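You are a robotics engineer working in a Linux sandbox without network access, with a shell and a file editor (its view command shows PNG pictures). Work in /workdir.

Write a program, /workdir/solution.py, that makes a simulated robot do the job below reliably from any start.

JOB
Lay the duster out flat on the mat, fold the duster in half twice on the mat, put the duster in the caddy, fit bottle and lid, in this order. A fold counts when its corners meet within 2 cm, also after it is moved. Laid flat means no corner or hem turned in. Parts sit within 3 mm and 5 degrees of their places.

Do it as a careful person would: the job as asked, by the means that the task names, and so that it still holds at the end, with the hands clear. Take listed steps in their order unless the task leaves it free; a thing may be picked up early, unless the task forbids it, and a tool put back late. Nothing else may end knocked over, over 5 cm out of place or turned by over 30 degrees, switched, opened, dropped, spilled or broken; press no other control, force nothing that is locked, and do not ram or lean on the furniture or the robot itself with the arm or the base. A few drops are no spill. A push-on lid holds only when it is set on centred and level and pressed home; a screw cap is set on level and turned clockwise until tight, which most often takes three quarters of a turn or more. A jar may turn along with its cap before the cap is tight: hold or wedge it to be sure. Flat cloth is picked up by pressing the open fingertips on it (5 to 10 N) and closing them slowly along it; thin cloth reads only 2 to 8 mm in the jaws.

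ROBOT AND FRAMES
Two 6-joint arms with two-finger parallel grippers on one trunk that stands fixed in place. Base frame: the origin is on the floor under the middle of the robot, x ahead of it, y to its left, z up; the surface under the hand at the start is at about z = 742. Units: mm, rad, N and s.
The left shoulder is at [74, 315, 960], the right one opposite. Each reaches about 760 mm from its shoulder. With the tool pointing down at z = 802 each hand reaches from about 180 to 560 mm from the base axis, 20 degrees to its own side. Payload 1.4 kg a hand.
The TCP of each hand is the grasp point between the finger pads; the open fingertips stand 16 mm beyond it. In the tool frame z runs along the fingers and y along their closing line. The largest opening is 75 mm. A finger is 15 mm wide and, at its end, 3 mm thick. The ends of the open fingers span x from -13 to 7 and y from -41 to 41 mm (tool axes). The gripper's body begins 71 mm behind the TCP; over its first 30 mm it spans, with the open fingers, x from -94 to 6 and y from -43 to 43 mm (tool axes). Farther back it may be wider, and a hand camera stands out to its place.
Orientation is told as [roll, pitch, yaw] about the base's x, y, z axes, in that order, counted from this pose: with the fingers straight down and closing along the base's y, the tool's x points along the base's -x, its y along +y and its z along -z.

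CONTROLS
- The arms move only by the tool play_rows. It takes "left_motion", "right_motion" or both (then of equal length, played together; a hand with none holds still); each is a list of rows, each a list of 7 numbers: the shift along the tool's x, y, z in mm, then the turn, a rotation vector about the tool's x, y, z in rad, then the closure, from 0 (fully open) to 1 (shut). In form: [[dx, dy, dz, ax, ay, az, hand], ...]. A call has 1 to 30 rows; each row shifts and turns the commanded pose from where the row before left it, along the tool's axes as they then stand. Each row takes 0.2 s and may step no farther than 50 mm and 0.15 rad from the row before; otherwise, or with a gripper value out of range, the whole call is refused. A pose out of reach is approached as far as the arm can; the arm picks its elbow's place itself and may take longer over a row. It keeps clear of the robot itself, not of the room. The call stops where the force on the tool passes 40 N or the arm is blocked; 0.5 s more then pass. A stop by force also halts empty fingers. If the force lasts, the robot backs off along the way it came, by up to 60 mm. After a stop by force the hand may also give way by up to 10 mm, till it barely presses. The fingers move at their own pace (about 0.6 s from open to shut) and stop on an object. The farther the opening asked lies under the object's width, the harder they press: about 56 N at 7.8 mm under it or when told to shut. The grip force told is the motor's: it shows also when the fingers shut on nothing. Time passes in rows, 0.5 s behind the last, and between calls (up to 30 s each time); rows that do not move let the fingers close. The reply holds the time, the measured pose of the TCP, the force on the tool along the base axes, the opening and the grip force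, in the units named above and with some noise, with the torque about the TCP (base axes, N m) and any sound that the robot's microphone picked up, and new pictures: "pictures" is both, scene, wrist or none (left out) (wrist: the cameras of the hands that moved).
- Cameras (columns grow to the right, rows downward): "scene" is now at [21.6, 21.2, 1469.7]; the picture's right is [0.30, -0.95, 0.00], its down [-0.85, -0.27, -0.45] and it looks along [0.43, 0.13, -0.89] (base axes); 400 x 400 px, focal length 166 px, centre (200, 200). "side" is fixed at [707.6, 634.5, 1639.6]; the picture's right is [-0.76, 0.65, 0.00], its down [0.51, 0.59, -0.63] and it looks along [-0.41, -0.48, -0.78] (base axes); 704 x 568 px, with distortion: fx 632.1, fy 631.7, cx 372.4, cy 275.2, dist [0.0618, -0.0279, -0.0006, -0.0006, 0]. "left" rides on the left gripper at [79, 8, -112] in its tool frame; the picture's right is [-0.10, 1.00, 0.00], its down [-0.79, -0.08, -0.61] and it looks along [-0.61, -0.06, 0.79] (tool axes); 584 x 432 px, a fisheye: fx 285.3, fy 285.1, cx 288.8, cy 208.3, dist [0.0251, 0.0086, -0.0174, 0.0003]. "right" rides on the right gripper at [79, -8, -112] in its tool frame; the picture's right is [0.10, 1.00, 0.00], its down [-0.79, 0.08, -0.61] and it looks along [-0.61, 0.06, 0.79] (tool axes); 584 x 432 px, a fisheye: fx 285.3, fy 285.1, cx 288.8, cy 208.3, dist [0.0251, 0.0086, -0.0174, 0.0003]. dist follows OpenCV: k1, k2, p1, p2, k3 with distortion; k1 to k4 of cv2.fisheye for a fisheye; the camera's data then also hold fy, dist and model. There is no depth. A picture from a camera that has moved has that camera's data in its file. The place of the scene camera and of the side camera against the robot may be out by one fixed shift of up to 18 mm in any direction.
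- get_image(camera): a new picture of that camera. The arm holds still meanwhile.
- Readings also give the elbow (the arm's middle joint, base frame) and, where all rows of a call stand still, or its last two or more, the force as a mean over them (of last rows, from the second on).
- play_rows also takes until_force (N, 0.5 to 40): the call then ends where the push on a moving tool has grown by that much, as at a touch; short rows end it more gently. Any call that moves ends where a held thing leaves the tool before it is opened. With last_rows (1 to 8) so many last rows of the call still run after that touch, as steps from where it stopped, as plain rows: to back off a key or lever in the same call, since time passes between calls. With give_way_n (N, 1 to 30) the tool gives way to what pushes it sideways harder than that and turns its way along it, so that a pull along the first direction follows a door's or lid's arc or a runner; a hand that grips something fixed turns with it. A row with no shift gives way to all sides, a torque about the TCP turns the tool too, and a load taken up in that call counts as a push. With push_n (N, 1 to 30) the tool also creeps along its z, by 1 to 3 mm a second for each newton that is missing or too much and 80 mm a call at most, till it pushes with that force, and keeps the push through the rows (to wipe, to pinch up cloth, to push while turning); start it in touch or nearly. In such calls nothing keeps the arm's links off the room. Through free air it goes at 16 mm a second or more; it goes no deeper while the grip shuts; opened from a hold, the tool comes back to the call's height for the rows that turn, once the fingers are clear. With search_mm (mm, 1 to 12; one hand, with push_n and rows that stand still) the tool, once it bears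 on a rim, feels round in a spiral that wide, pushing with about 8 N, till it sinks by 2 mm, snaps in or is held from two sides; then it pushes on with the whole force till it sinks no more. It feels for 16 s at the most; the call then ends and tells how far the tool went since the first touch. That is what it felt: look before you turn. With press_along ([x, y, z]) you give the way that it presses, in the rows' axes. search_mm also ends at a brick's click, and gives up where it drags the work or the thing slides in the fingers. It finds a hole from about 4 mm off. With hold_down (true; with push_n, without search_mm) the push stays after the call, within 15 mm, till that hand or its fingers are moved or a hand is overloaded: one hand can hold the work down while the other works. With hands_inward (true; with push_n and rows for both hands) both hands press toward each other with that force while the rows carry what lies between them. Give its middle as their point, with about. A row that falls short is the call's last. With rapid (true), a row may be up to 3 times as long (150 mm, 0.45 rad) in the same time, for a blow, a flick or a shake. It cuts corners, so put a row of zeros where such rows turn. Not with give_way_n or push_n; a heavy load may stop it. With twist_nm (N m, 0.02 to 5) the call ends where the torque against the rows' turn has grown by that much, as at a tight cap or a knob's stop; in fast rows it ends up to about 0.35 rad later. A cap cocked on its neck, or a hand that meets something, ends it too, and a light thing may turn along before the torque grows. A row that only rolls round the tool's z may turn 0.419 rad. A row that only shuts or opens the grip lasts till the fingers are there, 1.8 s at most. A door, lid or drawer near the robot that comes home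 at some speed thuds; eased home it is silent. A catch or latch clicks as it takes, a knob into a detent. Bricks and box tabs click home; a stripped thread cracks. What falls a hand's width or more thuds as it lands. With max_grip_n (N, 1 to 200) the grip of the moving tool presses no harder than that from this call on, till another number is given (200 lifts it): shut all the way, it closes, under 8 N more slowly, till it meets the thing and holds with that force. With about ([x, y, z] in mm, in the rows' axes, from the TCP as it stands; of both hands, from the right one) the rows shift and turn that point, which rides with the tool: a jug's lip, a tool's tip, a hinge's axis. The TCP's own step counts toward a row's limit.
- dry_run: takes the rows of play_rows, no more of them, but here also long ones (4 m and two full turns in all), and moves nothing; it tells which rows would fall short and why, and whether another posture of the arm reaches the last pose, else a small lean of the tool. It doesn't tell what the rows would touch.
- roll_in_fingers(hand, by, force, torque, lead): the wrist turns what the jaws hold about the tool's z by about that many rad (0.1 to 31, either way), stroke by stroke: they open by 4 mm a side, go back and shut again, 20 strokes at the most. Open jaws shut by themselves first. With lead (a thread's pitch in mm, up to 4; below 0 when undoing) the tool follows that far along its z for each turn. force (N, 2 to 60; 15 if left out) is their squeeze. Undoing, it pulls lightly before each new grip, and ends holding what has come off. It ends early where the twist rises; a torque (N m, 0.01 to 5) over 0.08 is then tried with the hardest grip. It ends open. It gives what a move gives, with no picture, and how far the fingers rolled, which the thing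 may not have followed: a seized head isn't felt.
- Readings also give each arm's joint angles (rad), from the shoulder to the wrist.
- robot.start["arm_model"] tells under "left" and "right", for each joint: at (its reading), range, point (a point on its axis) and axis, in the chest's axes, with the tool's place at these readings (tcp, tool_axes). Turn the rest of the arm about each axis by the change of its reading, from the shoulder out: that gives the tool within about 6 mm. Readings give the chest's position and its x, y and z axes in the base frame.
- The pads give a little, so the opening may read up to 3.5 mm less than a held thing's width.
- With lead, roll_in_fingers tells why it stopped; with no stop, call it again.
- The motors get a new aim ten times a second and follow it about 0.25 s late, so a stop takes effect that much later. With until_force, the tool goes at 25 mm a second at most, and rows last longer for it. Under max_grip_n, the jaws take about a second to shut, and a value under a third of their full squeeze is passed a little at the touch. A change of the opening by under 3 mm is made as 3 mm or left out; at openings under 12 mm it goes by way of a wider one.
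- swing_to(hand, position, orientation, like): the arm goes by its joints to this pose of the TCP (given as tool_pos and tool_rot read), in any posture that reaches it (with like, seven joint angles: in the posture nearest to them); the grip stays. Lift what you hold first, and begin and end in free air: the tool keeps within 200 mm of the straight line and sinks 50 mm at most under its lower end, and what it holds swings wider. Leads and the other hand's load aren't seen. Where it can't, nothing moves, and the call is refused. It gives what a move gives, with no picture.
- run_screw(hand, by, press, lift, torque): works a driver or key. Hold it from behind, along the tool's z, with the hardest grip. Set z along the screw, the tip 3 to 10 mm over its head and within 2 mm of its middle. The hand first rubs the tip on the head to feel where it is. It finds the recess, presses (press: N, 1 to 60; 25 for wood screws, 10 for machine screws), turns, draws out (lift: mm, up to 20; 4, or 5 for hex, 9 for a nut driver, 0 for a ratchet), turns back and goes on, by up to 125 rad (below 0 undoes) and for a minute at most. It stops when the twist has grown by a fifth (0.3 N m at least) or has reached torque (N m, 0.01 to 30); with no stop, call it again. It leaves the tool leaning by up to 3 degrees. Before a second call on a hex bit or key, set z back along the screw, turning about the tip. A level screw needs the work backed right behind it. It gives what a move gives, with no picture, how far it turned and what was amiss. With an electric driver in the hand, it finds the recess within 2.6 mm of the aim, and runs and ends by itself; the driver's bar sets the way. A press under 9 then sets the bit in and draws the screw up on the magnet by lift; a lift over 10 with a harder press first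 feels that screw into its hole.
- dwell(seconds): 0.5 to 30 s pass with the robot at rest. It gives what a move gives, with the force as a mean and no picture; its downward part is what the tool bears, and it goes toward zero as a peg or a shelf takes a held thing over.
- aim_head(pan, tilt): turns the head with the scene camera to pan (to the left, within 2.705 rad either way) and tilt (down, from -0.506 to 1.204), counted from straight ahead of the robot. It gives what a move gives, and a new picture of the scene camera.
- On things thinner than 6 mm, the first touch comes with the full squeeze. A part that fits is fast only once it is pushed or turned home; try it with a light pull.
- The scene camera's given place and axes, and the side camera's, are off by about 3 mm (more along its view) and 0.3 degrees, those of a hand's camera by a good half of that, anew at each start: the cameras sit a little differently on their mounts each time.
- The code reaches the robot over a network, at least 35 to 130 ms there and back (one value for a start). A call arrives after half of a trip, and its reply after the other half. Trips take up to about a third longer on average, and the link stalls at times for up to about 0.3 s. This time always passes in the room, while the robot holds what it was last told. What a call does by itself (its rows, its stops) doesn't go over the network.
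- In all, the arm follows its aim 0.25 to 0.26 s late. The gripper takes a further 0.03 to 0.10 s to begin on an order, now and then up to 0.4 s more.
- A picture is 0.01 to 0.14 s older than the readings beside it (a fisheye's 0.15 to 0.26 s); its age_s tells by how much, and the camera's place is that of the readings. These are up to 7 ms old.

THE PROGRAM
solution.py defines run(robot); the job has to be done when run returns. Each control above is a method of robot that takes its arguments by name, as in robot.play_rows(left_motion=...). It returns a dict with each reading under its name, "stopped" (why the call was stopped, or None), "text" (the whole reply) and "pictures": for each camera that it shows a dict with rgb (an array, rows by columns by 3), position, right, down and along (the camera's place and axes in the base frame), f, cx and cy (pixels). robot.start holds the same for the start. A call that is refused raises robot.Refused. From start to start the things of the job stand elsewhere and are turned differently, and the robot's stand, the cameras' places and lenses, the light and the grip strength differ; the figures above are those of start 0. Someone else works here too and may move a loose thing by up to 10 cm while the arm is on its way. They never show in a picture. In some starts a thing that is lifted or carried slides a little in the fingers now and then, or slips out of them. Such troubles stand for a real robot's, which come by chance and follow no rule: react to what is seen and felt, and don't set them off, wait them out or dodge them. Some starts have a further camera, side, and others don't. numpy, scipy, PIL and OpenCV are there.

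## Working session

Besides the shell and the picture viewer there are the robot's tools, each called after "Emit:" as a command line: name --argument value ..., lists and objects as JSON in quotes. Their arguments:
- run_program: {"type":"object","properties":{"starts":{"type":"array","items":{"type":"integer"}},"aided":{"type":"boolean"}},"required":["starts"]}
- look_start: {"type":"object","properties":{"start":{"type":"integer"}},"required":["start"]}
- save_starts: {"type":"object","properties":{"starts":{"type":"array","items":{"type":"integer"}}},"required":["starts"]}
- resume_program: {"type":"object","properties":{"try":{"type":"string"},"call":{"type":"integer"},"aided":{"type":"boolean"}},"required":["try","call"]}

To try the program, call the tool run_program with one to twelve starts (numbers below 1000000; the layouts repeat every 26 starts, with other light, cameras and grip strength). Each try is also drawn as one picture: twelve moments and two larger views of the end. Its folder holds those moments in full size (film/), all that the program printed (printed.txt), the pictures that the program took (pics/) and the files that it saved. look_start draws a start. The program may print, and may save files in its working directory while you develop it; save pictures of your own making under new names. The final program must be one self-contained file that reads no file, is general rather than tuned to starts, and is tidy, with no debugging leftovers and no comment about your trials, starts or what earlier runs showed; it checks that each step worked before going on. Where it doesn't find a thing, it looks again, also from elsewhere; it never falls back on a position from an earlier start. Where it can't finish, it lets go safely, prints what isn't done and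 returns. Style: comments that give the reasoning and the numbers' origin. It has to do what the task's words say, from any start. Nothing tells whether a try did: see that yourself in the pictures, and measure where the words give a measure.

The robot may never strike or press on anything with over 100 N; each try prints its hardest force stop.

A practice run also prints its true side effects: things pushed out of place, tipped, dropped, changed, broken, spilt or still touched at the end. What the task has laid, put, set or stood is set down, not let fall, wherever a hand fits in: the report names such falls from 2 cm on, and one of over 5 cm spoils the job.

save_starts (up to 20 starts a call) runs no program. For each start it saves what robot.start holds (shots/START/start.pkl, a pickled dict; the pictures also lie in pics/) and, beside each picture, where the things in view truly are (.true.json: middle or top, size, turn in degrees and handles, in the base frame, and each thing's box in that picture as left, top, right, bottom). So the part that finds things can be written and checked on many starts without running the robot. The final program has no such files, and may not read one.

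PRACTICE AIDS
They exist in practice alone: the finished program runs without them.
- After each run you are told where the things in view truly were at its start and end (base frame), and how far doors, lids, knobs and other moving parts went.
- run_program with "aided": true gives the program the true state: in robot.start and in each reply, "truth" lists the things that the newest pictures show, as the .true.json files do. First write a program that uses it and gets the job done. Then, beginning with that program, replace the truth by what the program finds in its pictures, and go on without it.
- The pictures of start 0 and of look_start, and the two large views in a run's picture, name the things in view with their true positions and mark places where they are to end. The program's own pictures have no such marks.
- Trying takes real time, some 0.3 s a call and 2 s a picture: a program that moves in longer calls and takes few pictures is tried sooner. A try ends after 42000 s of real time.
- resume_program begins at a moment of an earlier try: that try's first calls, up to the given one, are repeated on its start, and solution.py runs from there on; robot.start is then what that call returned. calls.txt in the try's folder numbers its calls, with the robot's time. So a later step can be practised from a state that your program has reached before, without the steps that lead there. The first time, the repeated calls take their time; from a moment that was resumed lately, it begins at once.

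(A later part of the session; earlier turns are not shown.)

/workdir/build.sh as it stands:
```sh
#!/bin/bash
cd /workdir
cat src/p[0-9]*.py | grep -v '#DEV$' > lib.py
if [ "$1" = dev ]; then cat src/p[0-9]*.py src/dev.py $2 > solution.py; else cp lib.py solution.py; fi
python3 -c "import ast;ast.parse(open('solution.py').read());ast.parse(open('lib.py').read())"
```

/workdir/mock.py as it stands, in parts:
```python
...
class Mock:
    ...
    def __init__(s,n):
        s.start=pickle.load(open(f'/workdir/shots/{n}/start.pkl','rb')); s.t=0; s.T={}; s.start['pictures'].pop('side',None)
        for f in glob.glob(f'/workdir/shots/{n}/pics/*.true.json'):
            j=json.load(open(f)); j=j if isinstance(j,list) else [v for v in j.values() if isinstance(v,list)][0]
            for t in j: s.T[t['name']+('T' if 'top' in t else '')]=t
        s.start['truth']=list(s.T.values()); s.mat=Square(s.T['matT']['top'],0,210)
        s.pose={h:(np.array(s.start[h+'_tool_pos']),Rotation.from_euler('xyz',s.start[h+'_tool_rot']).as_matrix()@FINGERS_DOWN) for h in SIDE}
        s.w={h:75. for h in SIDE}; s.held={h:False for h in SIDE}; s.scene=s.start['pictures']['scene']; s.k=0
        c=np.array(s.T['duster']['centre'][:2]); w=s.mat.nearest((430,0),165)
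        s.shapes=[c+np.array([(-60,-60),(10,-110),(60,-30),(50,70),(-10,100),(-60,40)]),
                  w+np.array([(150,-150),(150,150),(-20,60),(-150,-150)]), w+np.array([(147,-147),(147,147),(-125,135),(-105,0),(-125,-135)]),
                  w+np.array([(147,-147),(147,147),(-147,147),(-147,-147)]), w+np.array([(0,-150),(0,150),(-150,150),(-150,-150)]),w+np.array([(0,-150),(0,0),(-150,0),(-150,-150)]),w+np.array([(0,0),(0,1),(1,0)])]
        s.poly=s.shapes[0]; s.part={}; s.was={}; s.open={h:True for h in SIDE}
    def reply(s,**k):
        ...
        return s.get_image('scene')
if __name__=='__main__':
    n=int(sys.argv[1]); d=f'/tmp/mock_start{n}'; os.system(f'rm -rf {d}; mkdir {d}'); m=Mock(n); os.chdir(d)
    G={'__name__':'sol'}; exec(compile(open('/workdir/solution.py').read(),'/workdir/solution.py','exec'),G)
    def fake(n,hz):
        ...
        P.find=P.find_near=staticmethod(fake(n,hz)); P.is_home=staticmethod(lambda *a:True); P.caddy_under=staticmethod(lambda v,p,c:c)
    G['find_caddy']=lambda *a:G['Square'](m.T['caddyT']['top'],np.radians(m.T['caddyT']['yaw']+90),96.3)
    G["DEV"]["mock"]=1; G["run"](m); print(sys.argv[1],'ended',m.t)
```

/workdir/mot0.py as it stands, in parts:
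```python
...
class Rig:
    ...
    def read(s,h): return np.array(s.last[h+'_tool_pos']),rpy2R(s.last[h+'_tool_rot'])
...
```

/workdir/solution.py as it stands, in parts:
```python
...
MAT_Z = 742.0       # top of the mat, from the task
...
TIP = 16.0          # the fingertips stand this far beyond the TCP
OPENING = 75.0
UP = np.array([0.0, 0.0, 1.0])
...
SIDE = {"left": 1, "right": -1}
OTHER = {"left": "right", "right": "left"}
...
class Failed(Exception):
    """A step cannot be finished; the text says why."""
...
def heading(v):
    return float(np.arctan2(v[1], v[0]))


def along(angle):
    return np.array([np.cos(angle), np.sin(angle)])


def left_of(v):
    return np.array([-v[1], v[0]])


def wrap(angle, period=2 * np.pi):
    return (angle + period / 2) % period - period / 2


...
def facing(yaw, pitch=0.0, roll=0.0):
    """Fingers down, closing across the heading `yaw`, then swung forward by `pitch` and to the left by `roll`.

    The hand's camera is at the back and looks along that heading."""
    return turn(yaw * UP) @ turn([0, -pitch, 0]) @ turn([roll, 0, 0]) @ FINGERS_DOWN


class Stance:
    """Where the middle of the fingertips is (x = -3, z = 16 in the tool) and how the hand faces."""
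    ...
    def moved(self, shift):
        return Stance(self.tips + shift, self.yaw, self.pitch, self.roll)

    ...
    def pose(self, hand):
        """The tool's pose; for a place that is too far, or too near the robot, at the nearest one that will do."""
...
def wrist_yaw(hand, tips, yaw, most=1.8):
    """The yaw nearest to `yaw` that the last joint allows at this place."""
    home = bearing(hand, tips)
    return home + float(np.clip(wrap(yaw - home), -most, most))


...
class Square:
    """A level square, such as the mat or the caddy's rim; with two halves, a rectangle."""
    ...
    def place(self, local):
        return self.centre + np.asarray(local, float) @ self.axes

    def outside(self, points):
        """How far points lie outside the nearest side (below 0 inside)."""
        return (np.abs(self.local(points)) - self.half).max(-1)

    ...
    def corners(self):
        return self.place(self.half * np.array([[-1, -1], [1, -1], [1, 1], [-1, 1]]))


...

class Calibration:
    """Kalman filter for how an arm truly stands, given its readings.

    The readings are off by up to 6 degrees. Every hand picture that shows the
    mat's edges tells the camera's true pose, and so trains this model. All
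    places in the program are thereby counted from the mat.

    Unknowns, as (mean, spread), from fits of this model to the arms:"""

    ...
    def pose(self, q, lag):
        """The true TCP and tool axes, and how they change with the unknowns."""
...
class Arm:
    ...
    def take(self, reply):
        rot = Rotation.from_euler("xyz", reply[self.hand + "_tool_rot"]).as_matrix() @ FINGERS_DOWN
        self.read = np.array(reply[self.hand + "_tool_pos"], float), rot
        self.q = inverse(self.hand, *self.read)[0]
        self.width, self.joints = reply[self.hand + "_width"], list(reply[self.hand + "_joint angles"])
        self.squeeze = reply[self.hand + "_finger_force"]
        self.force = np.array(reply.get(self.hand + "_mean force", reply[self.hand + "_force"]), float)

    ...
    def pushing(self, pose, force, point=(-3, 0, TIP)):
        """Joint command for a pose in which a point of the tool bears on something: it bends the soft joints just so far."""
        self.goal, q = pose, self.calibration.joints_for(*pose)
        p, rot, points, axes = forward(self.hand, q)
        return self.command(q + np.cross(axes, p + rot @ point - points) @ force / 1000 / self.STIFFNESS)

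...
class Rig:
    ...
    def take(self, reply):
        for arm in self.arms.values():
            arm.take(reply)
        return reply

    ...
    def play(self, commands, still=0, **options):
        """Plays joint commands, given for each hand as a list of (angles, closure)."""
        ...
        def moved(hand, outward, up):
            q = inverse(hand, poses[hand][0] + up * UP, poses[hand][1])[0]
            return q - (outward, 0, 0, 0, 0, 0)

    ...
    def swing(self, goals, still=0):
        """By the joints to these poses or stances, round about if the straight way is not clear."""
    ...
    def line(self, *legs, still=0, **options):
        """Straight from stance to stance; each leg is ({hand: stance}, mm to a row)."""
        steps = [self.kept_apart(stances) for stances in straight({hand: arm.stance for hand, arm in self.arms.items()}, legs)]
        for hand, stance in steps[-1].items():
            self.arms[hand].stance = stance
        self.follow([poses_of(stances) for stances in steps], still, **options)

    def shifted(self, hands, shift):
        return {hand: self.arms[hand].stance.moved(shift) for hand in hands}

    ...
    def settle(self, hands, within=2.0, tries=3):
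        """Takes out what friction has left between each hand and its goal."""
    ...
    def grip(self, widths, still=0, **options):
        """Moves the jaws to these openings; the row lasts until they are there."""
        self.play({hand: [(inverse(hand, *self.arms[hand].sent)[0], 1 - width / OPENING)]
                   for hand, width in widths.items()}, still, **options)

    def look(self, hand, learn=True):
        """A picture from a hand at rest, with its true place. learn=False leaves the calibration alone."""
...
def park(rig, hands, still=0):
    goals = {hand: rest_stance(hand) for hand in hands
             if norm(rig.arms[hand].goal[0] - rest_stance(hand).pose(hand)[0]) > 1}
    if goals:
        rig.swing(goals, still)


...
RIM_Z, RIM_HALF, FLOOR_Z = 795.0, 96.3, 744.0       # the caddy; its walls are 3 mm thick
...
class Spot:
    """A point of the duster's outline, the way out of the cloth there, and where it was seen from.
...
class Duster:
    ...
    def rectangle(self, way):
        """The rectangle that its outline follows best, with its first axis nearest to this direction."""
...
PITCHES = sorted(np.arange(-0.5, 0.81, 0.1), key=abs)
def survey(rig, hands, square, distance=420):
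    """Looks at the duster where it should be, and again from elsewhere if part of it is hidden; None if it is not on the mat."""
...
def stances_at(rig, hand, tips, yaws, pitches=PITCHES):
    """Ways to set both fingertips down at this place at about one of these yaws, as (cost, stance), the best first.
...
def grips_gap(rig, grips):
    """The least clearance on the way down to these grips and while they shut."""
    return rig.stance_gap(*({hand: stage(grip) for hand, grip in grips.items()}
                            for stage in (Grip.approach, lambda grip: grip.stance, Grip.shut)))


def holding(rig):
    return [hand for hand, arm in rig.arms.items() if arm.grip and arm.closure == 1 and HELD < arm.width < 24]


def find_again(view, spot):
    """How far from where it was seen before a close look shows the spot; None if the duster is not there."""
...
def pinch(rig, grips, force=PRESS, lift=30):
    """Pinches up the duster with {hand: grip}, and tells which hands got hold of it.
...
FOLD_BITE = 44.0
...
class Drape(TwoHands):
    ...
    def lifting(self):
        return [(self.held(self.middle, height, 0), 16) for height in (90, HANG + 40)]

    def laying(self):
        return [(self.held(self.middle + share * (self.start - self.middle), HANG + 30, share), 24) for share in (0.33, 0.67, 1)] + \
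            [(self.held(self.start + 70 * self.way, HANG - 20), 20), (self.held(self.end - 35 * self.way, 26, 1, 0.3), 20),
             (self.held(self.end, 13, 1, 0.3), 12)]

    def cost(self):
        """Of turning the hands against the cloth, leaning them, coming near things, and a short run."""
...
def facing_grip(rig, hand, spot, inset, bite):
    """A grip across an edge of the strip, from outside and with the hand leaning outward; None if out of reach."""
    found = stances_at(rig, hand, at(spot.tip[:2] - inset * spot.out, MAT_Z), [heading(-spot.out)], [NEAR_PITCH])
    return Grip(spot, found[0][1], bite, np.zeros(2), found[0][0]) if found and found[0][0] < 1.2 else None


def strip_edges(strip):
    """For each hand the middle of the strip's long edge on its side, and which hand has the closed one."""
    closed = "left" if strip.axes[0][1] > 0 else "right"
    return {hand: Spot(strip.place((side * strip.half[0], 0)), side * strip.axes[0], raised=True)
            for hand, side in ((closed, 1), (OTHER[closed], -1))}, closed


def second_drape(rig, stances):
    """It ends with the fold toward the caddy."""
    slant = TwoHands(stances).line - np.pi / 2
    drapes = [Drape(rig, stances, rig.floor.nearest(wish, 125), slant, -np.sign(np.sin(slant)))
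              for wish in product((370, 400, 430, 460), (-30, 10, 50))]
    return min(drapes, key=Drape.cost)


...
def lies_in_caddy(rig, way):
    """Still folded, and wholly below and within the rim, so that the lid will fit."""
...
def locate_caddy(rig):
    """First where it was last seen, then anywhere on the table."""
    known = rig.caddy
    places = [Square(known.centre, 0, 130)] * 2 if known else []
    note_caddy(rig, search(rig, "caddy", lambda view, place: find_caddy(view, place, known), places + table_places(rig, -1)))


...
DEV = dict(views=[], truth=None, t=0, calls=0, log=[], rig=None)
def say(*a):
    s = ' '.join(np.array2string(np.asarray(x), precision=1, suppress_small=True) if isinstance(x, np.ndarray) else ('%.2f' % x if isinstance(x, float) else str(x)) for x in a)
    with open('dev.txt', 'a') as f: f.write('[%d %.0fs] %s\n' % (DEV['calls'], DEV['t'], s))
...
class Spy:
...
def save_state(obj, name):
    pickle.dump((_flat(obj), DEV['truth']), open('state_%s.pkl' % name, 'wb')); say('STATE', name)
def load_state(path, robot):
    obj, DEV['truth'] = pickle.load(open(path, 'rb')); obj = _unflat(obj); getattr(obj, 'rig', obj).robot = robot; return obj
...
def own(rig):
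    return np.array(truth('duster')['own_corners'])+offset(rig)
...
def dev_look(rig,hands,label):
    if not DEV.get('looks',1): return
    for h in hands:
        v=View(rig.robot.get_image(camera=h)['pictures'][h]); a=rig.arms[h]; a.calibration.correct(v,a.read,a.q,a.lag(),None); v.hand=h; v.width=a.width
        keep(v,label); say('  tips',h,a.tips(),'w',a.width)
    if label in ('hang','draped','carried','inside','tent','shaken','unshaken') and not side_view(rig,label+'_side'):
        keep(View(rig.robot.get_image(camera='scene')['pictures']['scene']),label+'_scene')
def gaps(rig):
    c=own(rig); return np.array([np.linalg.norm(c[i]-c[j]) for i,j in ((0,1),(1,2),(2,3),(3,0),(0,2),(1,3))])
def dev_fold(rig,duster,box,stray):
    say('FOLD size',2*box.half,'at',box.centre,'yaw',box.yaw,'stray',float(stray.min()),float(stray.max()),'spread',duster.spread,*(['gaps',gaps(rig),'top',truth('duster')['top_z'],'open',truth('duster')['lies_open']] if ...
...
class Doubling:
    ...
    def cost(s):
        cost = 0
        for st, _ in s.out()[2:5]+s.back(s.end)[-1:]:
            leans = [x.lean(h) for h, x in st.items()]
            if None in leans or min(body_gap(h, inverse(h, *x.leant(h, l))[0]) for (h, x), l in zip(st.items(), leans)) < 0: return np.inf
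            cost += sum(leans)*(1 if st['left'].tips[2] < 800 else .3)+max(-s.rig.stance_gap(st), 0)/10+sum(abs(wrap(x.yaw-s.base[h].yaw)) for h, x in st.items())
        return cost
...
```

```bash
cd /workdir && cat > e11.py <<'E'
class Plough:
    """outer fingertip scrapes the mat"""
    def __init__(s, spot, stance, V, cost=0):
        s.spot, s.V, s.cost, s.yaw, s.pitch = spot, V, cost, stance.yaw, stance.pitch
        s.sign = np.sign(-spot.out @ left_of(along(s.yaw))); s.inward = s.sign*left_of(along(s.yaw))
        s.bite, s.step, s.draw = V['bite'], 0, 0; s.foot = spot.tip[:2]+V['clear']*spot.out
        s.stance = s.at(0, s.bite, V['roll'])
    def at(s, pushed, opening, roll, height=0):
        rot = facing(s.yaw, s.pitch, s.sign*roll)
        edge = at(5*np.clip(s.pitch/.15, -1, 1)*along(s.yaw), 6*abs(np.sin(s.pitch)))
        return Stance(at(s.foot+pushed*s.inward, MAT_Z+height+3*np.sin(max(roll, 0)))+edge+s.sign*rot[:, 1]*opening/2, s.yaw, s.pitch, s.sign*roll)
    def shut(s): return s.at(s.V['push']+s.V['follow'], 0, s.V['roll2'])
    def over(s, h): return s.stance.moved(h*UP)
    def approach(s): return s.over(70).moved(at(-12*along(s.yaw), 0))
    def shift(s, stance): return np.zeros(3)
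    def close(s, rig, hand, shift):
        V, arm = s.V, rig.arms[hand]; s.foot = s.foot+shift[:2]; F = V['force']
        def row(pushed, opening, roll, drag, k=0):
            arm.stance = s.at(pushed, opening, roll)
            return (arm.pushing(arm.stance.pose(hand), F*at(drag*s.inward, -1), (-3, -s.sign*opening/2, TIP))+(0, 0, 0, 0, 0, .002*(k % 2)), 1-opening/OPENING)
        def tell(label):
            p, rot = arm.pose(); tip = lambda sg: p+rot @ (-3, sg*s.sign*arm.width/2, TIP)
            say('  PL', label, 'outer', (tip(-1)[:2]-s.foot) @ s.inward, tip(-1)[2]-MAT_Z, 'inner', (tip(1)[:2]-s.foot) @ s.inward, tip(1)[2]-MAT_Z, 'along', (tip(-1)[:2]-s.foot) @ along(s.yaw), 'w', arm.width, 'F', arm.force)
        n = int(np.ceil(V['push']/6)); rig.play({hand: [row(0, s.bite, V['roll'], 0)]*2}, 1); tell('down')
        if n:
            rig.play({hand: [row(V['push']*k/n, s.bite, V['roll'], V['mu']) for k in range(1, n+1)]}, 1); tell('pushed')
            if V.get('look'): dev_look(rig, [hand], 'pushed')
        rows = []
        for k in range(1, 8):
            opening = s.bite*(1-k/7); rows.append(row(V['push']+V['follow']*k/7, max(opening, 15) if k < 7 else 0, V['roll']+(V['roll2']-V['roll'])*k/7, V['mu']*(V['follow'] > 0), k))
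        rig.play({hand: rows}, 2); tell('shut')
def ploughs(rig, hand, spot, V, pitches=PITCHES):
    found = stances_at(rig, hand, at(spot.tip[:2]-20*spot.out, MAT_Z), heading(spot.out)+np.array([-.5, .5])*np.pi, pitches)
    return [g for g in (Plough(spot, st, V, c) for c, st in found if abs(along(st.yaw) @ spot.out) < .21) if grips_gap(rig, {hand: g}) > 0]
def plough(rig, hand, g, lift=30):
    arm = rig.arms[hand]; arm.closure, arm.grip = 1-g.bite/OPENING, g
    rig.swing({hand: g.approach()}, still=3); shift = find_again(rig.look(hand), g.spot)
    if shift is None: raise Failed('gone')
    rig.line(({hand: g.over(35).moved(shift)}, 25), ({hand: g.over(12).moved(shift)}, 14), still=1); rig.settle([hand], tries=1)
    rig.line(({hand: g.over(2).moved(shift)}, 10)); g.close(rig, hand, shift)
    rig.line((rig.shifted([hand], 10*UP), 8), (rig.shifted([hand], lift*UP), 15), still=2)
    say('PLOUGH', g.V, 'yaw', g.yaw, 'pitch', g.pitch, 'shift', shift, 'w', arm.width); dev_look(rig, [hand], 'tent')
    return hand in holding(rig)
def corners_now(rig, label, way):
    c = own(rig); m = c.mean(0); say('CORNERS', label, np.c_[(c-m)[:, :2] @ way, (c-m)[:, :2] @ left_of(way), c[:, 2]-MAT_Z].round().astype(int).tolist(), 'max', gaps(rig).max())
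def look_fold(rig, centre, way, half):
    d = survey(rig, SIDE, Square(centre, 0, half), 360); box = d.rectangle(way); dev_fold(rig, d, box, box.outside(d.border)); return d, box
class Drape2(Drape):
    lead = 0; op = None
    def held(s, middle, height, share=1.0, swing=0.0):
        st = super().held(middle, height, share, swing)
        if s.op:
            up = np.clip((height-13)/110, 0, 1); st[s.op] = st[s.op].moved(s.lead*at(np.sqrt(1-up**2)*s.way*(share == 1), up))
        return st
def fold_two(rig, strip, V):
    edges, cl = strip_edges(strip); op = OTHER[cl]; edges[op].raised = False
    park(rig, [cl]); g = ploughs(rig, op, edges[op], V)[0]
    if not plough(rig, op, g, 14): return None
    st = rig.arms[op].stance; rig.line(({op: Stance(st.tips, st.yaw, st.pitch, g.sign*V['roll3'])}, 10))
    t = facing_grip(rig, cl, edges[cl], 8, FOLD_BITE); say('gap', grips_gap(rig, {cl: t}))
    if not pinch(rig, {cl: t}, lift=14): return None
    d = second_drape(rig, {h: a.stance for h, a in rig.arms.items()}); d.__class__ = Drape2; d.op, d.lead = op, V['lead']
    say('drape', d.centre, 'twist', d.twist, 'way', d.way*100, 'run', d.run, 'width', d.width, 'cost', float(d.cost()))
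    rig.line(*d.lifting(), still=3); dev_look(rig, [], 'draped'); corners_now(rig, 'hang', d.way)
    rig.line(*d.laying(), still=2); dev_look(rig, SIDE, 'tent'); corners_now(rig, 'laid', d.way)
    out = at(-g.sign*left_of(along(rig.arms[op].stance.yaw)), 0)
    rig.grip({cl: 26, op: 16}, still=1)
    rig.line(({cl: rig.arms[cl].stance.moved(at(42*d.way, 0)), op: rig.arms[op].stance.moved(35*out+4*UP)}, 10), ({cl: rig.arms[cl].stance.moved(at(46*d.way, 90)), op: rig.arms[op].stance.moved(45*out+90*UP)}, 30))
    for a in rig.arms.values(): a.grip = None
    return d
def transfer(rig, packet, V):
    park(rig, ['left']); locate_caddy(rig); hand, caddy = 'right', rig.caddy
    spot = Spot(packet.place((packet.half[0], 0)), packet.axes[0], raised=True)
    way = min([*caddy.axes, *-caddy.axes], key=lambda a: a[1]); twist = wrap(heading(way)-heading(spot.out))
    g = min(ploughs(rig, hand, spot, V), key=lambda g: g.cost+2*max(abs(wrap(g.yaw+twist))-1.6, 0))
    if not plough(rig, hand, g, 25): return
    corners_now(rig, 'lifted', spot.out); st = rig.arms[hand].stance; high = V['high']
    def over(past, z, roll=V['roll3']):
        p = caddy.centre+(past-RIM_HALF)*way; return {hand: Stance(at(p, z), wrist_yaw(hand, p, st.yaw+twist), 0, g.sign*roll)}
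    rig.line((over(-110, (785+high)/2), 16), (over(-45, high), 16), still=2); dev_look(rig, [], 'carried'); corners_now(rig, 'before', way)
    rig.line((over(50, high), 16), still=2); dev_look(rig, [], 'carried'); corners_now(rig, 'rim', way)
    rig.line((over(105, 800, .2), 14), (over(V['end'], 760, 0), 10), still=2); dev_look(rig, [hand], 'inside'); corners_now(rig, 'inside', way)
    rig.grip({hand: 24}, still=2); rig.arms[hand].grip = None
    rig.line((over(V['end']+8, 785, 0), 8), (over(V['end']+8, 870, 0), 20)); lies_in_caddy(rig, way); corners_now(rig, 'end', way)
def resumed(robot, path):
    rig = load_state(path, robot); rig.take(robot.start); DEV['rig'] = rig; DEV['t'] = robot.start['t']; DEV['limit'] = DEV['t']+170; DEV['excess'] = DEV['stray'] = 20; return rig
def run(robot):
    robot = Spy(robot); rig = resumed(robot, '/workdir/runs/014_start45/state_1_122.pkl')
    try:
        strip = Square((391.1, -55.5), -1.05, (71.7, 148.7))
        d = fold_two(rig, strip, dict(bite=50, clear=8, roll=.2, roll2=.3, roll3=.5, push=24, follow=10, force=4, mu=.7, lead=12, look=1))
        if d:
            duster, packet = look_fold(rig, d.centre, d.way, 110); corners_now(rig, 'packet', d.way); save_state(rig, '2_%d' % DEV['calls'])
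            transfer(rig, packet, dict(bite=60, clear=8, roll=.22, roll2=.3, roll3=.4, push=12, follow=24, force=4, mu=.7, look=1, high=830, end=140))
    except (TimeUp, Failed) as e: say('END', repr(e))
E
./build.sh dev e11.py && cat > mres.py <<'E'
"""mock resume: python3 mres.py START statefile x y yaw"""
import sys,os,numpy as np,mock
from mock import *
n=int(sys.argv[1]); d='/tmp/mock_res'; os.system(f'rm -rf {d}; mkdir {d}'); m=Mock(n); os.chdir(d)
G={'__name__':'sol'}; exec(compile(open('/workdir/solution.py').read(),'/workdir/solution.py','exec'),G)
rig=G['load_state'](sys.argv[2],None); m.mat=Square(rig.mat.centre,rig.mat.yaw,210)
for h,a in rig.arms.items(): m.pose[h]=a.sent
m.k=4; b=Square([float(x) for x in sys.argv[3:5]],float(sys.argv[5]),(72,147)); m.poly=b.corners(); m.own=np.c_[m.poly[[0,3,3,0]],[744]*4]; m.start.update(m.reply(pictures=m.start['pictures']))
L=G['load_state']
def load(p,r):
    rig=L(p,r)
    for a in rig.arms.values(): a.calibration=G['Calibration'](a.hand); a.calibration.mean[:]=0; a.calibration.cov*=1e-6
    return rig
G['load_state']=load; G['find_caddy']=lambda *a:G['Square'](m.T['caddyT']['top'],0,96.3)
G['run'](m); os.system("grep -v 'view\|tips' dev.txt | cut -c1-220")
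E
python3 mres.py 19 /workdir/runs/014_start45/state_1_122.pkl 391 -55 -1.05 2>&1 | tail -40
```

```text
/workdir/mres.py:15: SyntaxWarning: invalid escape sequence '\|'
  G['run'](m); os.system("grep -v 'view\|tips' dev.txt | cut -c1-220")
[7 13s]   PL down outer -18.11 -19.77 inner 31.41 -12.91 along -3.28 w 50.00 F [0. 0. 0.]
[8 15s]   PL pushed outer 37.90 -7.92 inner 86.54 3.62 along 2.46 w 50.00 F [0. 0. 0.]
[10 17s]   PL shut outer 38.89 1.53 inner 43.23 3.06 along 3.04 w 4.60 F [0. 0. 0.]
[11 19s] PLOUGH {'bite': 50, 'clear': 8, 'roll': 0.2, 'roll2': 0.3, 'roll3': 0.5, 'push': 24, 'follow': 10, 'force': 4, 'mu': 0.7, 'lead': 12, 'look': 1} yaw 0.52 pitch -0.00 shift [0. 0. 0.] w 4.60
[14 20s] gap 35.84
[20 30s] PINCH right Spot [ 426.8 -117.7  744. ] q 0.00 angle 0.00 own 0 203.85 bite 44.00 draw 0.00 cost 0.48 yaw 119 pitch 0.60 shift [0. 0. 0.] err [-12.  -15.1 -24.6] F [0. 0. 0.]
[22 33s] lifted [4.6]
[22 33s] drape [430. -30.] twist 0.00 way [-86.7 -49.8] run 220 width 104.50 cost 0.78
[24 37s] CORNERS hang [[147, 0, 2], [-147, 0, 2], [-147, 0, 2], [147, 0, 2]] max 294.00
[29 47s] CORNERS laid [[147, 0, 2], [-147, 0, 2], [-147, 0, 2], [147, 0, 2]] max 294.00
[37 62s] FOLD size [292.5 142.9] at [391. -55.] yaw -2.62 stray -0.84 0.65 spread 0.48 gaps [294.   0. 294.   0. 294. 294.] top 808.00 open 0.17
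[37 62s] CORNERS packet [[147, 0, 2], [-147, 0, 2], [-147, 0, 2], [147, 0, 2]] max 294.00
[37 62s] STATE 2_37
[46 77s]   PL down outer -18.48 -10.74 inner 40.68 -0.81 along 4.63 w 60.00 F [0. 0. 0.]
[47 78s]   PL pushed outer 32.43 -0.28 inner 90.20 15.86 along 6.34 w 60.00 F [0. 0. 0.]
[49 81s]   PL shut outer 44.99 4.85 inner 49.31 6.44 along 4.12 w 4.60 F [0. 0. 0.]
[50 82s] PLOUGH {'bite': 60, 'clear': 8, 'roll': 0.22, 'roll2': 0.3, 'roll3': 0.4, 'push': 12, 'follow': 24, 'force': 4, 'mu': 0.7, 'look': 1, 'high': 830, 'end': 140} yaw -1.05 pitch -0.00 shift [0. 0. 0.] w 4.60
[52 82s] CORNERS lifted [[147, 0, 2], [-147, 0, 2], [-147, 0, 2], [147, 0, 2]] max 294.00
[54 87s] CORNERS before [[73, -128, 2], [-73, 128, 2], [-73, 128, 2], [73, -128, 2]] max 294.00
[56 89s] CORNERS rim [[73, -128, 2], [-73, 128, 2], [-73, 128, 2], [73, -128, 2]] max 294.00
[59 92s] CORNERS inside [[73, -128, 2], [-73, 128, 2], [-73, 128, 2], [73, -128, 2]] max 294.00
[63 98s] END Failed('the duster was not found')
```

```bash
cd /workdir && ls && cat e11.py && wc -l src/*.py
```

```text
build.sh
caldata.pkl
cz.py
e1.py
e10.py
e11.py
e2.py
e3.py
e4.py
e5.py
e6.py
e7.py
e8.py
e9.py
ed.py
fk.py
hs.py
hv.py
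hw.py
kin.py
ld.py
lib.py
mock.py
mont.py
mot0.py
mres.py
old
pics
rr.py
runs
rv.py
shots
show_truth.py
sm.py
solution.py
src
start0
t1.py
t10.py
t11.py
t12.py
t13.py
t14.py
t15.py
t16.py
t17.py
t18.py
t19.py
t2.py
t20.py
t21.py
t22.py
t23.py
t24.py
t25.py
t26.py
t27.py
t28.py
t29.py
t3.py
t30.py
t31.py
t32.py
t33.py
t34.py
t35.py
t36.py
t37.py
t38.py
t39.py
t4.py
t5.py
t6.py
t7.py
t8.py
t9.py
tr.py
v
vis.py
vw.py
vw2.py
class Plough:
    """outer fingertip scrapes the mat"""
    def __init__(s, spot, stance, V, cost=0):
        s.spot, s.V, s.cost, s.yaw, s.pitch = spot, V, cost, stance.yaw, stance.pitch
        s.sign = np.sign(-spot.out @ left_of(along(s.yaw))); s.inward = s.sign*left_of(along(s.yaw))
        s.bite, s.step, s.draw = V['bite'], 0, 0; s.foot = spot.tip[:2]+V['clear']*spot.out
        s.stance = s.at(0, s.bite, V['roll'])
    def at(s, pushed, opening, roll, height=0):
        rot = facing(s.yaw, s.pitch, s.sign*roll)
        edge = at(5*np.clip(s.pitch/.15, -1, 1)*along(s.yaw), 6*abs(np.sin(s.pitch)))
        return Stance(at(s.foot+pushed*s.inward, MAT_Z+height+3*np.sin(max(roll, 0)))+edge+s.sign*rot[:, 1]*opening/2, s.yaw, s.pitch, s.sign*roll)
    def shut(s): return s.at(s.V['push']+s.V['follow'], 0, s.V['roll2'])
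    def over(s, h): return s.stance.moved(h*UP)
    def approach(s): return s.over(70).moved(at(-12*along(s.yaw), 0))
    def shift(s, stance): return np.zeros(3)
    def close(s, rig, hand, shift):
        V, arm = s.V, rig.arms[hand]; s.foot = s.foot+shift[:2]; F = V['force']
        def row(pushed, opening, roll, drag, k=0):
            arm.stance = s.at(pushed, opening, roll)
            return (arm.pushing(arm.stance.pose(hand), F*at(drag*s.inward, -1), (-3, -s.sign*opening/2, TIP))+(0, 0, 0, 0, 0, .002*(k % 2)), 1-opening/OPENING)
        def tell(label):
            p, rot = arm.pose(); tip = lambda sg: p+rot @ (-3, sg*s.sign*arm.width/2, TIP)
            say('  PL', label, 'outer', (tip(-1)[:2]-s.foot) @ s.inward, tip(-1)[2]-MAT_Z, 'inner', (tip(1)[:2]-s.foot) @ s.inward, tip(1)[2]-MAT_Z, 'along', (tip(-1)[:2]-s.foot) @ along(s.yaw), 'w', arm.width, 'F', arm.force)
        n = int(np.ceil(V['push']/6)); rig.play({hand: [row(0, s.bite, V['roll'], 0)]*2}, 1); tell('down')
        if n:
            rig.play({hand: [row(V['push']*k/n, s.bite, V['roll'], V['mu']) for k in range(1, n+1)]}, 1); tell('pushed')
            if V.get('look'): dev_look(rig, [hand], 'pushed')
        rows = []
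        for k in range(1, 8):
            opening = s.bite*(1-k/7); rows.append(row(V['push']+V['follow']*k/7, max(opening, 15) if k < 7 else 0, V['roll']+(V['roll2']-V['roll'])*k/7, V['mu']*(V['follow'] > 0), k))
        rig.play({hand: rows}, 2); tell('shut')
def ploughs(rig, hand, spot, V, pitches=PITCHES):
    found = stances_at(rig, hand, at(spot.tip[:2]-20*spot.out, MAT_Z), heading(spot.out)+np.array([-.5, .5])*np.pi, pitches)
    return [g for g in (Plough(spot, st, V, c) for c, st in found if abs(along(st.yaw) @ spot.out) < .21) if grips_gap(rig, {hand: g}) > 0]
def plough(rig, hand, g, lift=30):
    arm = rig.arms[hand]; arm.closure, arm.grip = 1-g.bite/OPENING, g
    rig.swing({hand: g.approach()}, still=3); shift = find_again(rig.look(hand), g.spot)
    if shift is None: raise Failed('gone')
    rig.line(({hand: g.over(35).moved(shift)}, 25), ({hand: g.over(12).moved(shift)}, 14), still=1); rig.settle([hand], tries=1)
    rig.line(({hand: g.over(2).moved(shift)}, 10)); g.close(rig, hand, shift)
    rig.line((rig.shifted([hand], 10*UP), 8), (rig.shifted([hand], lift*UP), 15), still=2)
    say('PLOUGH', g.V, 'yaw', g.yaw, 'pitch', g.pitch, 'shift', shift, 'w', arm.width); dev_look(rig, [hand], 'tent')
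    return hand in holding(rig)
def corners_now(rig, label, way):
    c = own(rig); m = c.mean(0); say('CORNERS', label, np.c_[(c-m)[:, :2] @ way, (c-m)[:, :2] @ left_of(way), c[:, 2]-MAT_Z].round().astype(int).tolist(), 'max', gaps(rig).max())
def look_fold(rig, centre, way, half):
    d = survey(rig, SIDE, Square(centre, 0, half), 360); box = d.rectangle(way); dev_fold(rig, d, box, box.outside(d.border)); return d, box
class Drape2(Drape):
    lead = 0; op = None
    def held(s, middle, height, share=1.0, swing=0.0):
        st = super().held(middle, height, share, swing)
        if s.op:
            up = np.clip((height-13)/110, 0, 1); st[s.op] = st[s.op].moved(s.lead*at(np.sqrt(1-up**2)*s.way*(share == 1), up))
        return st
def fold_two(rig, strip, V):
    edges, cl = strip_edges(strip); op = OTHER[cl]; edges[op].raised = False
    park(rig, [cl]); g = ploughs(rig, op, edges[op], V)[0]
    if not plough(rig, op, g, 14): return None
    st = rig.arms[op].stance; rig.line(({op: Stance(st.tips, st.yaw, st.pitch, g.sign*V['roll3'])}, 10))
    t = facing_grip(rig, cl, edges[cl], 8, FOLD_BITE); say('gap', grips_gap(rig, {cl: t}))
    if not pinch(rig, {cl: t}, lift=14): return None
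    d = second_drape(rig, {h: a.stance for h, a in rig.arms.items()}); d.__class__ = Drape2; d.op, d.lead = op, V['lead']
    say('drape', d.centre, 'twist', d.twist, 'way', d.way*100, 'run', d.run, 'width', d.width, 'cost', float(d.cost()))
    rig.line(*d.lifting(), still=3); dev_look(rig, [], 'draped'); corners_now(rig, 'hang', d.way)
    rig.line(*d.laying(), still=2); dev_look(rig, SIDE, 'tent'); corners_now(rig, 'laid', d.way)
    out = at(-g.sign*left_of(along(rig.arms[op].stance.yaw)), 0)
    rig.grip({cl: 26, op: 16}, still=1)
    rig.line(({cl: rig.arms[cl].stance.moved(at(42*d.way, 0)), op: rig.arms[op].stance.moved(35*out+4*UP)}, 10), ({cl: rig.arms[cl].stance.moved(at(46*d.way, 90)), op: rig.arms[op].stance.moved(45*out+90*UP)}, 30))
    for a in rig.arms.values(): a.grip = None
    return d
def transfer(rig, packet, V):
    park(rig, ['left']); locate_caddy(rig); hand, caddy = 'right', rig.caddy
    spot = Spot(packet.place((packet.half[0], 0)), packet.axes[0], raised=True)
    way = min([*caddy.axes, *-caddy.axes], key=lambda a: a[1]); twist = wrap(heading(way)-heading(spot.out))
    g = min(ploughs(rig, hand, spot, V), key=lambda g: g.cost+2*max(abs(wrap(g.yaw+twist))-1.6, 0))
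    if not plough(rig, hand, g, 25): return
    corners_now(rig, 'lifted', spot.out); st = rig.arms[hand].stance; high = V['high']
    def over(past, z, roll=V['roll3']):
        p = caddy.centre+(past-RIM_HALF)*way; return {hand: Stance(at(p, z), wrist_yaw(hand, p, st.yaw+twist), 0, g.sign*roll)}
    rig.line((over(-110, (785+high)/2), 16), (over(-45, high), 16), still=2); dev_look(rig, [], 'carried'); corners_now(rig, 'before', way)
    rig.line((over(50, high), 16), still=2); dev_look(rig, [], 'carried'); corners_now(rig, 'rim', way)
    rig.line((over(105, 800, .2), 14), (over(V['end'], 760, 0), 10), still=2); dev_look(rig, [hand], 'inside'); corners_now(rig, 'inside', way)
    rig.grip({hand: 24}, still=2); rig.arms[hand].grip = None
    rig.line((over(V['end']+8, 785, 0), 8), (over(V['end']+8, 870, 0), 20)); lies_in_caddy(rig, way); corners_now(rig, 'end', way)
def resumed(robot, path):
    rig = load_state(path, robot); rig.take(robot.start); DEV['rig'] = rig; DEV['t'] = robot.start['t']; DEV['limit'] = DEV['t']+170; DEV['excess'] = DEV['stray'] = 20; return rig
def run(robot):
    robot = Spy(robot); rig = resumed(robot, '/workdir/runs/014_start45/state_1_122.pkl')
    try:
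        strip = Square((391.1, -55.5), -1.05, (71.7, 148.7))
        d = fold_two(rig, strip, dict(bite=50, clear=8, roll=.2, roll2=.3, roll3=.5, push=24, follow=10, force=4, mu=.7, lead=12, look=1))
        if d:
            duster, packet = look_fold(rig, d.centre, d.way, 110); corners_now(rig, 'packet', d.way); save_state(rig, '2_%d' % DEV['calls'])
            transfer(rig, packet, dict(bite=60, clear=8, roll=.22, roll2=.3, roll3=.4, push=12, follow=24, force=4, mu=.7, look=1, high=830, end=140))
    except (TimeUp, Failed) as e: say('END', repr(e))
    90 src/dev.py
   263 src/p01_geometry.py
   187 src/p02_camera.py
   449 src/p03_arm.py
   125 src/p04_looking.py
   204 src/p05_parts_sight.py
   166 src/p06_cloth_sight.py
   248 src/p07_pinching.py
   372 src/p08_opening.py
   255 src/p09_folding.py
   404 src/p10_parts_work.py
    10 src/p11_main.py
  2773 total
```

Emit:
resume_program --try "014_start45" --call 122 --aided true

```text
start 45: the program ran to its end; ended at 292 s after 24 calls; force stops 0; side effects: lc duster is still touched; picture: runs/016_start45/film.png
truly, at the start (base frame, mm): duster middle [392.0, -75.0, 768.0], its own corners [[390.0, -62.0, 749.0], [429.0, -136.0, 743.0], [384.0, -26.0, 785.0], [393.0, 32.0, 743.0]], 17% lying open; mat top [380.0, -50.0, 742.0], turned -90.0 degrees; caddy top [340.0, -395.0, 744.0], turned -90.0 degrees; polish bottle middle [385.0, 191.0, 792.0], turned -104.0 degrees; caddy lid middle [412.0, 375.0, 760.0], turned 144.0 degrees; caddy middle [364.0, -395.0, 767.0], turned -90.0 degrees
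truly, at the end (base frame, mm): duster middle [378.0, -49.0, 747.0], its own corners [[221.0, -60.0, 743.0], [467.0, 79.0, 744.0], [461.0, 86.0, 743.0], [224.0, -55.0, 745.0]], 46% lying open; mat top [380.0, -50.0, 742.0], turned -90.0 degrees; caddy top [340.0, -395.0, 744.0], turned -90.0 degrees; polish bottle middle [385.0, 191.0, 792.0], turned -104.0 degrees; caddy lid middle [412.0, 375.0, 760.0], turned 144.0 degrees; caddy middle [364.0, -395.0, 767.0], turned -90.0 degrees; leaflet middle [751.0, -157.0, 873.0], turned -94.0 degrees
```

```bash
cd /workdir && cat runs/016_start45/dev.txt; ls runs/016_start45 runs/016_start45/pics; cat runs/016_start45/printed.txt | tail
```

```text
[3 264s] view 0 plough left 222 [-0.5  1.  -0.4  0.1 -0.   0. ] [[225, -68, 743], [486, 74, 747], [483, 81, 748], [228, -66, 746]] 0.52
[7 268s]   PL down outer -0.86 2.27 inner 48.54 12.23 along -2.17 w 50.40 F [0.6 0.2 7.7]
[8 270s]   PL pushed outer -0.01 2.17 inner 50.59 8.54 along -0.38 w 51.00 F [-8.5 11.4  9.3]
[9 270s] view 1 pushed left 0 [0. 0. 0. 0. 0. 0.] [[225, -68, 743], [486, 74, 747], [483, 81, 748], [228, -66, 746]] 0.52
[9 270s]   tips left [363.3  -7.6 747.4] w 51.00
[10 273s]   PL shut outer 43.99 2.55 inner 47.95 3.95 along 4.77 w 4.20 F [ 4.4 -3.2  1.4]
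[11 274s] PLOUGH {'bite': 50, 'clear': 8, 'roll': 0.2, 'roll2': 0.3, 'roll3': 0.5, 'push': 24, 'follow': 10, 'force': 4, 'mu': 0.7, 'lead': 12, 'look': 1} yaw 0.52 pitch -0.00 shift [-0.5  0.9  0. ] w 4.20
[12 274s] view 2 tent left 0 [0. 0. 0. 0. 0. 0.] [[229, -61, 743], [475, 74, 743], [469, 80, 743], [232, -58, 745]] 0.45
[12 274s]   tips left [368.3 -16.5 752.6] w 4.20
[13 274s] view 3 tent_scene   [[229, -61, 743], [475, 74, 743], [469, 80, 743], [232, -58, 745]] 0.45
[14 276s] gap 35.84
[16 280s] view 4 pinch right 324 [ 0.6  0.3 -0.2  0.  -0.2 -0. ] [[221, -60, 743], [467, 79, 744], [460, 86, 743], [224, -55, 745]] 0.45
[20 286s] PINCH right Spot [ 426.8 -117.7  744. ] q 0.00 angle 0.00 own 1 201.67 bite 44.00 draw 0.00 cost 0.48 yaw 119 pitch 0.60 shift [0. 0. 0.] err [-1.  -1.   2.6] F [-1.2 -0.9 10.7]
[22 290s] STOPPED stopped in row 4 (right hand): the held thing left the tool; the commanded pose is now the measured one | 
[22 290s] SHORT [] gap 50.89 [[0.638, 0.632, 2.061, -0.008, 1.356, 1.211], [0.326, 0.813, 1.567, 0.922, 0.977, -1.788]]
[23 291s] lifted [0.0]
runs/016_start45:
calls.txt
dev.txt
film
film.png
pics
printed.txt
solution.py
views

runs/016_start45/pics:
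151_right.json
151_right.png
155_left.json
155_left.png
161_left.json
161_left.png
164_left.json
164_left.png
165_scene.json
165_scene.png
168_right.json
168_right.png
```

View /workdir/runs/016_start45/film.png

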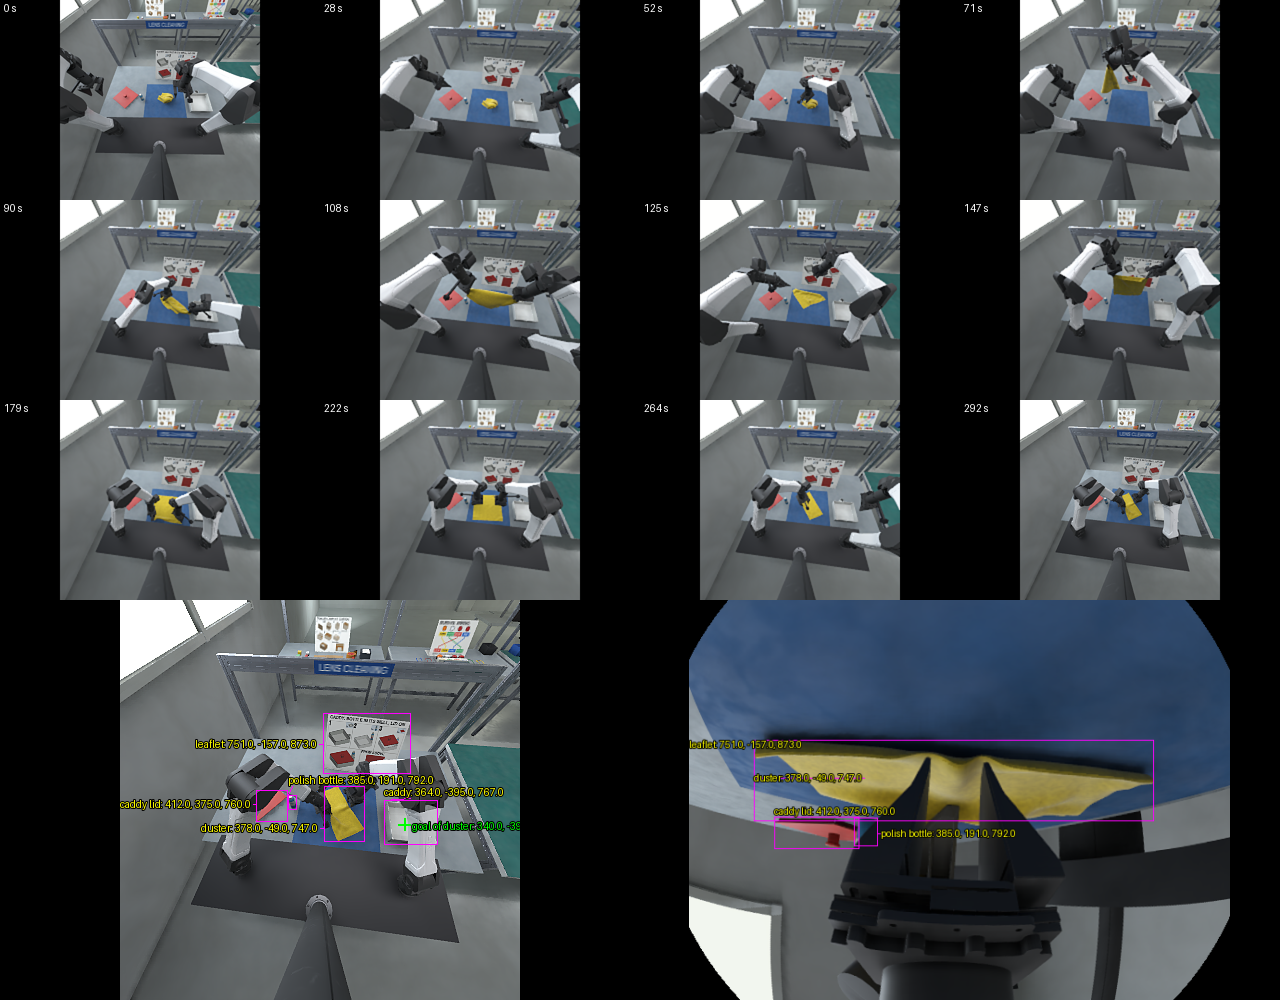

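```bash
cd /workdir && cat hw.py | head -30; ls runs/016_start45/views; python3 -c "
from PIL import Image
ims=[Image.open('runs/016_start45/pics/%s.png'%n) for n in ['155_left','161_left','164_left','168_right']]
W=Image.new('RGB',(584*2,432*2))
for i,m in enumerate(ims): W.paste(m,(584*(i%2),432*(i//2)))
W.save('v/a.png')"; tail -26 runs/016_start45/calls.txt | cut -c1-220
```

```text
import sys
from ld import *
# hw.py run s:i ... : middle of hand pictures (round the jaws)
run=sys.argv[1]; ims=[];labs=[]
for a in sys.argv[2:]:
    s,i=a.split(':'); v=load(run,s,int(i))
    if v is None: continue
    uv=v.project(np.array(v.truth['duster']['own_corners'])); im=cv2.resize(v.rgb[40:340,120:460,::-1],None,fx=1.1,fy=1.1,interpolation=cv2.INTER_CUBIC)
    for j,p in enumerate(uv): cv2.putText(im,str(j),tuple(int(np.clip(x,-99,999)) for x in (p-(120,40))*1.1),0,.5,(0,0,255),1)
    ims.append(im); labs.append(a+' '+v.label)
mont(ims,4,'v/a.png',1.0,labs)
000.pkl
000.png
001.pkl
001.png
002.pkl
002.png
003.pkl
003.png
004.pkl
004.png
121 254.8 s get_image
122 255.0 s get_image
123 259.2 s play_rows
124 263.7 s play_rows
125 263.8 s get_image
126 265.6 s play_rows
127 266.6 s play_rows
128 267.3 s play_rows
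129 268.5 s play_rows
130 270.1 s play_rows
131 270.2 s get_image
132 272.6 s play_rows
133 274.2 s play_rows
134 274.3 s get_image
135 274.4 s get_image
136 275.8 s play_rows
137 280.4 s play_rows
138 280.5 s get_image
139 282.6 s play_rows
140 283.6 s play_rows
141 284.4 s play_rows
142 285.7 s play_rows
143 287.9 s play_rows
144 290.2 s play_rows
145 291.0 s play_rows
146 292.0 s play_rows
```

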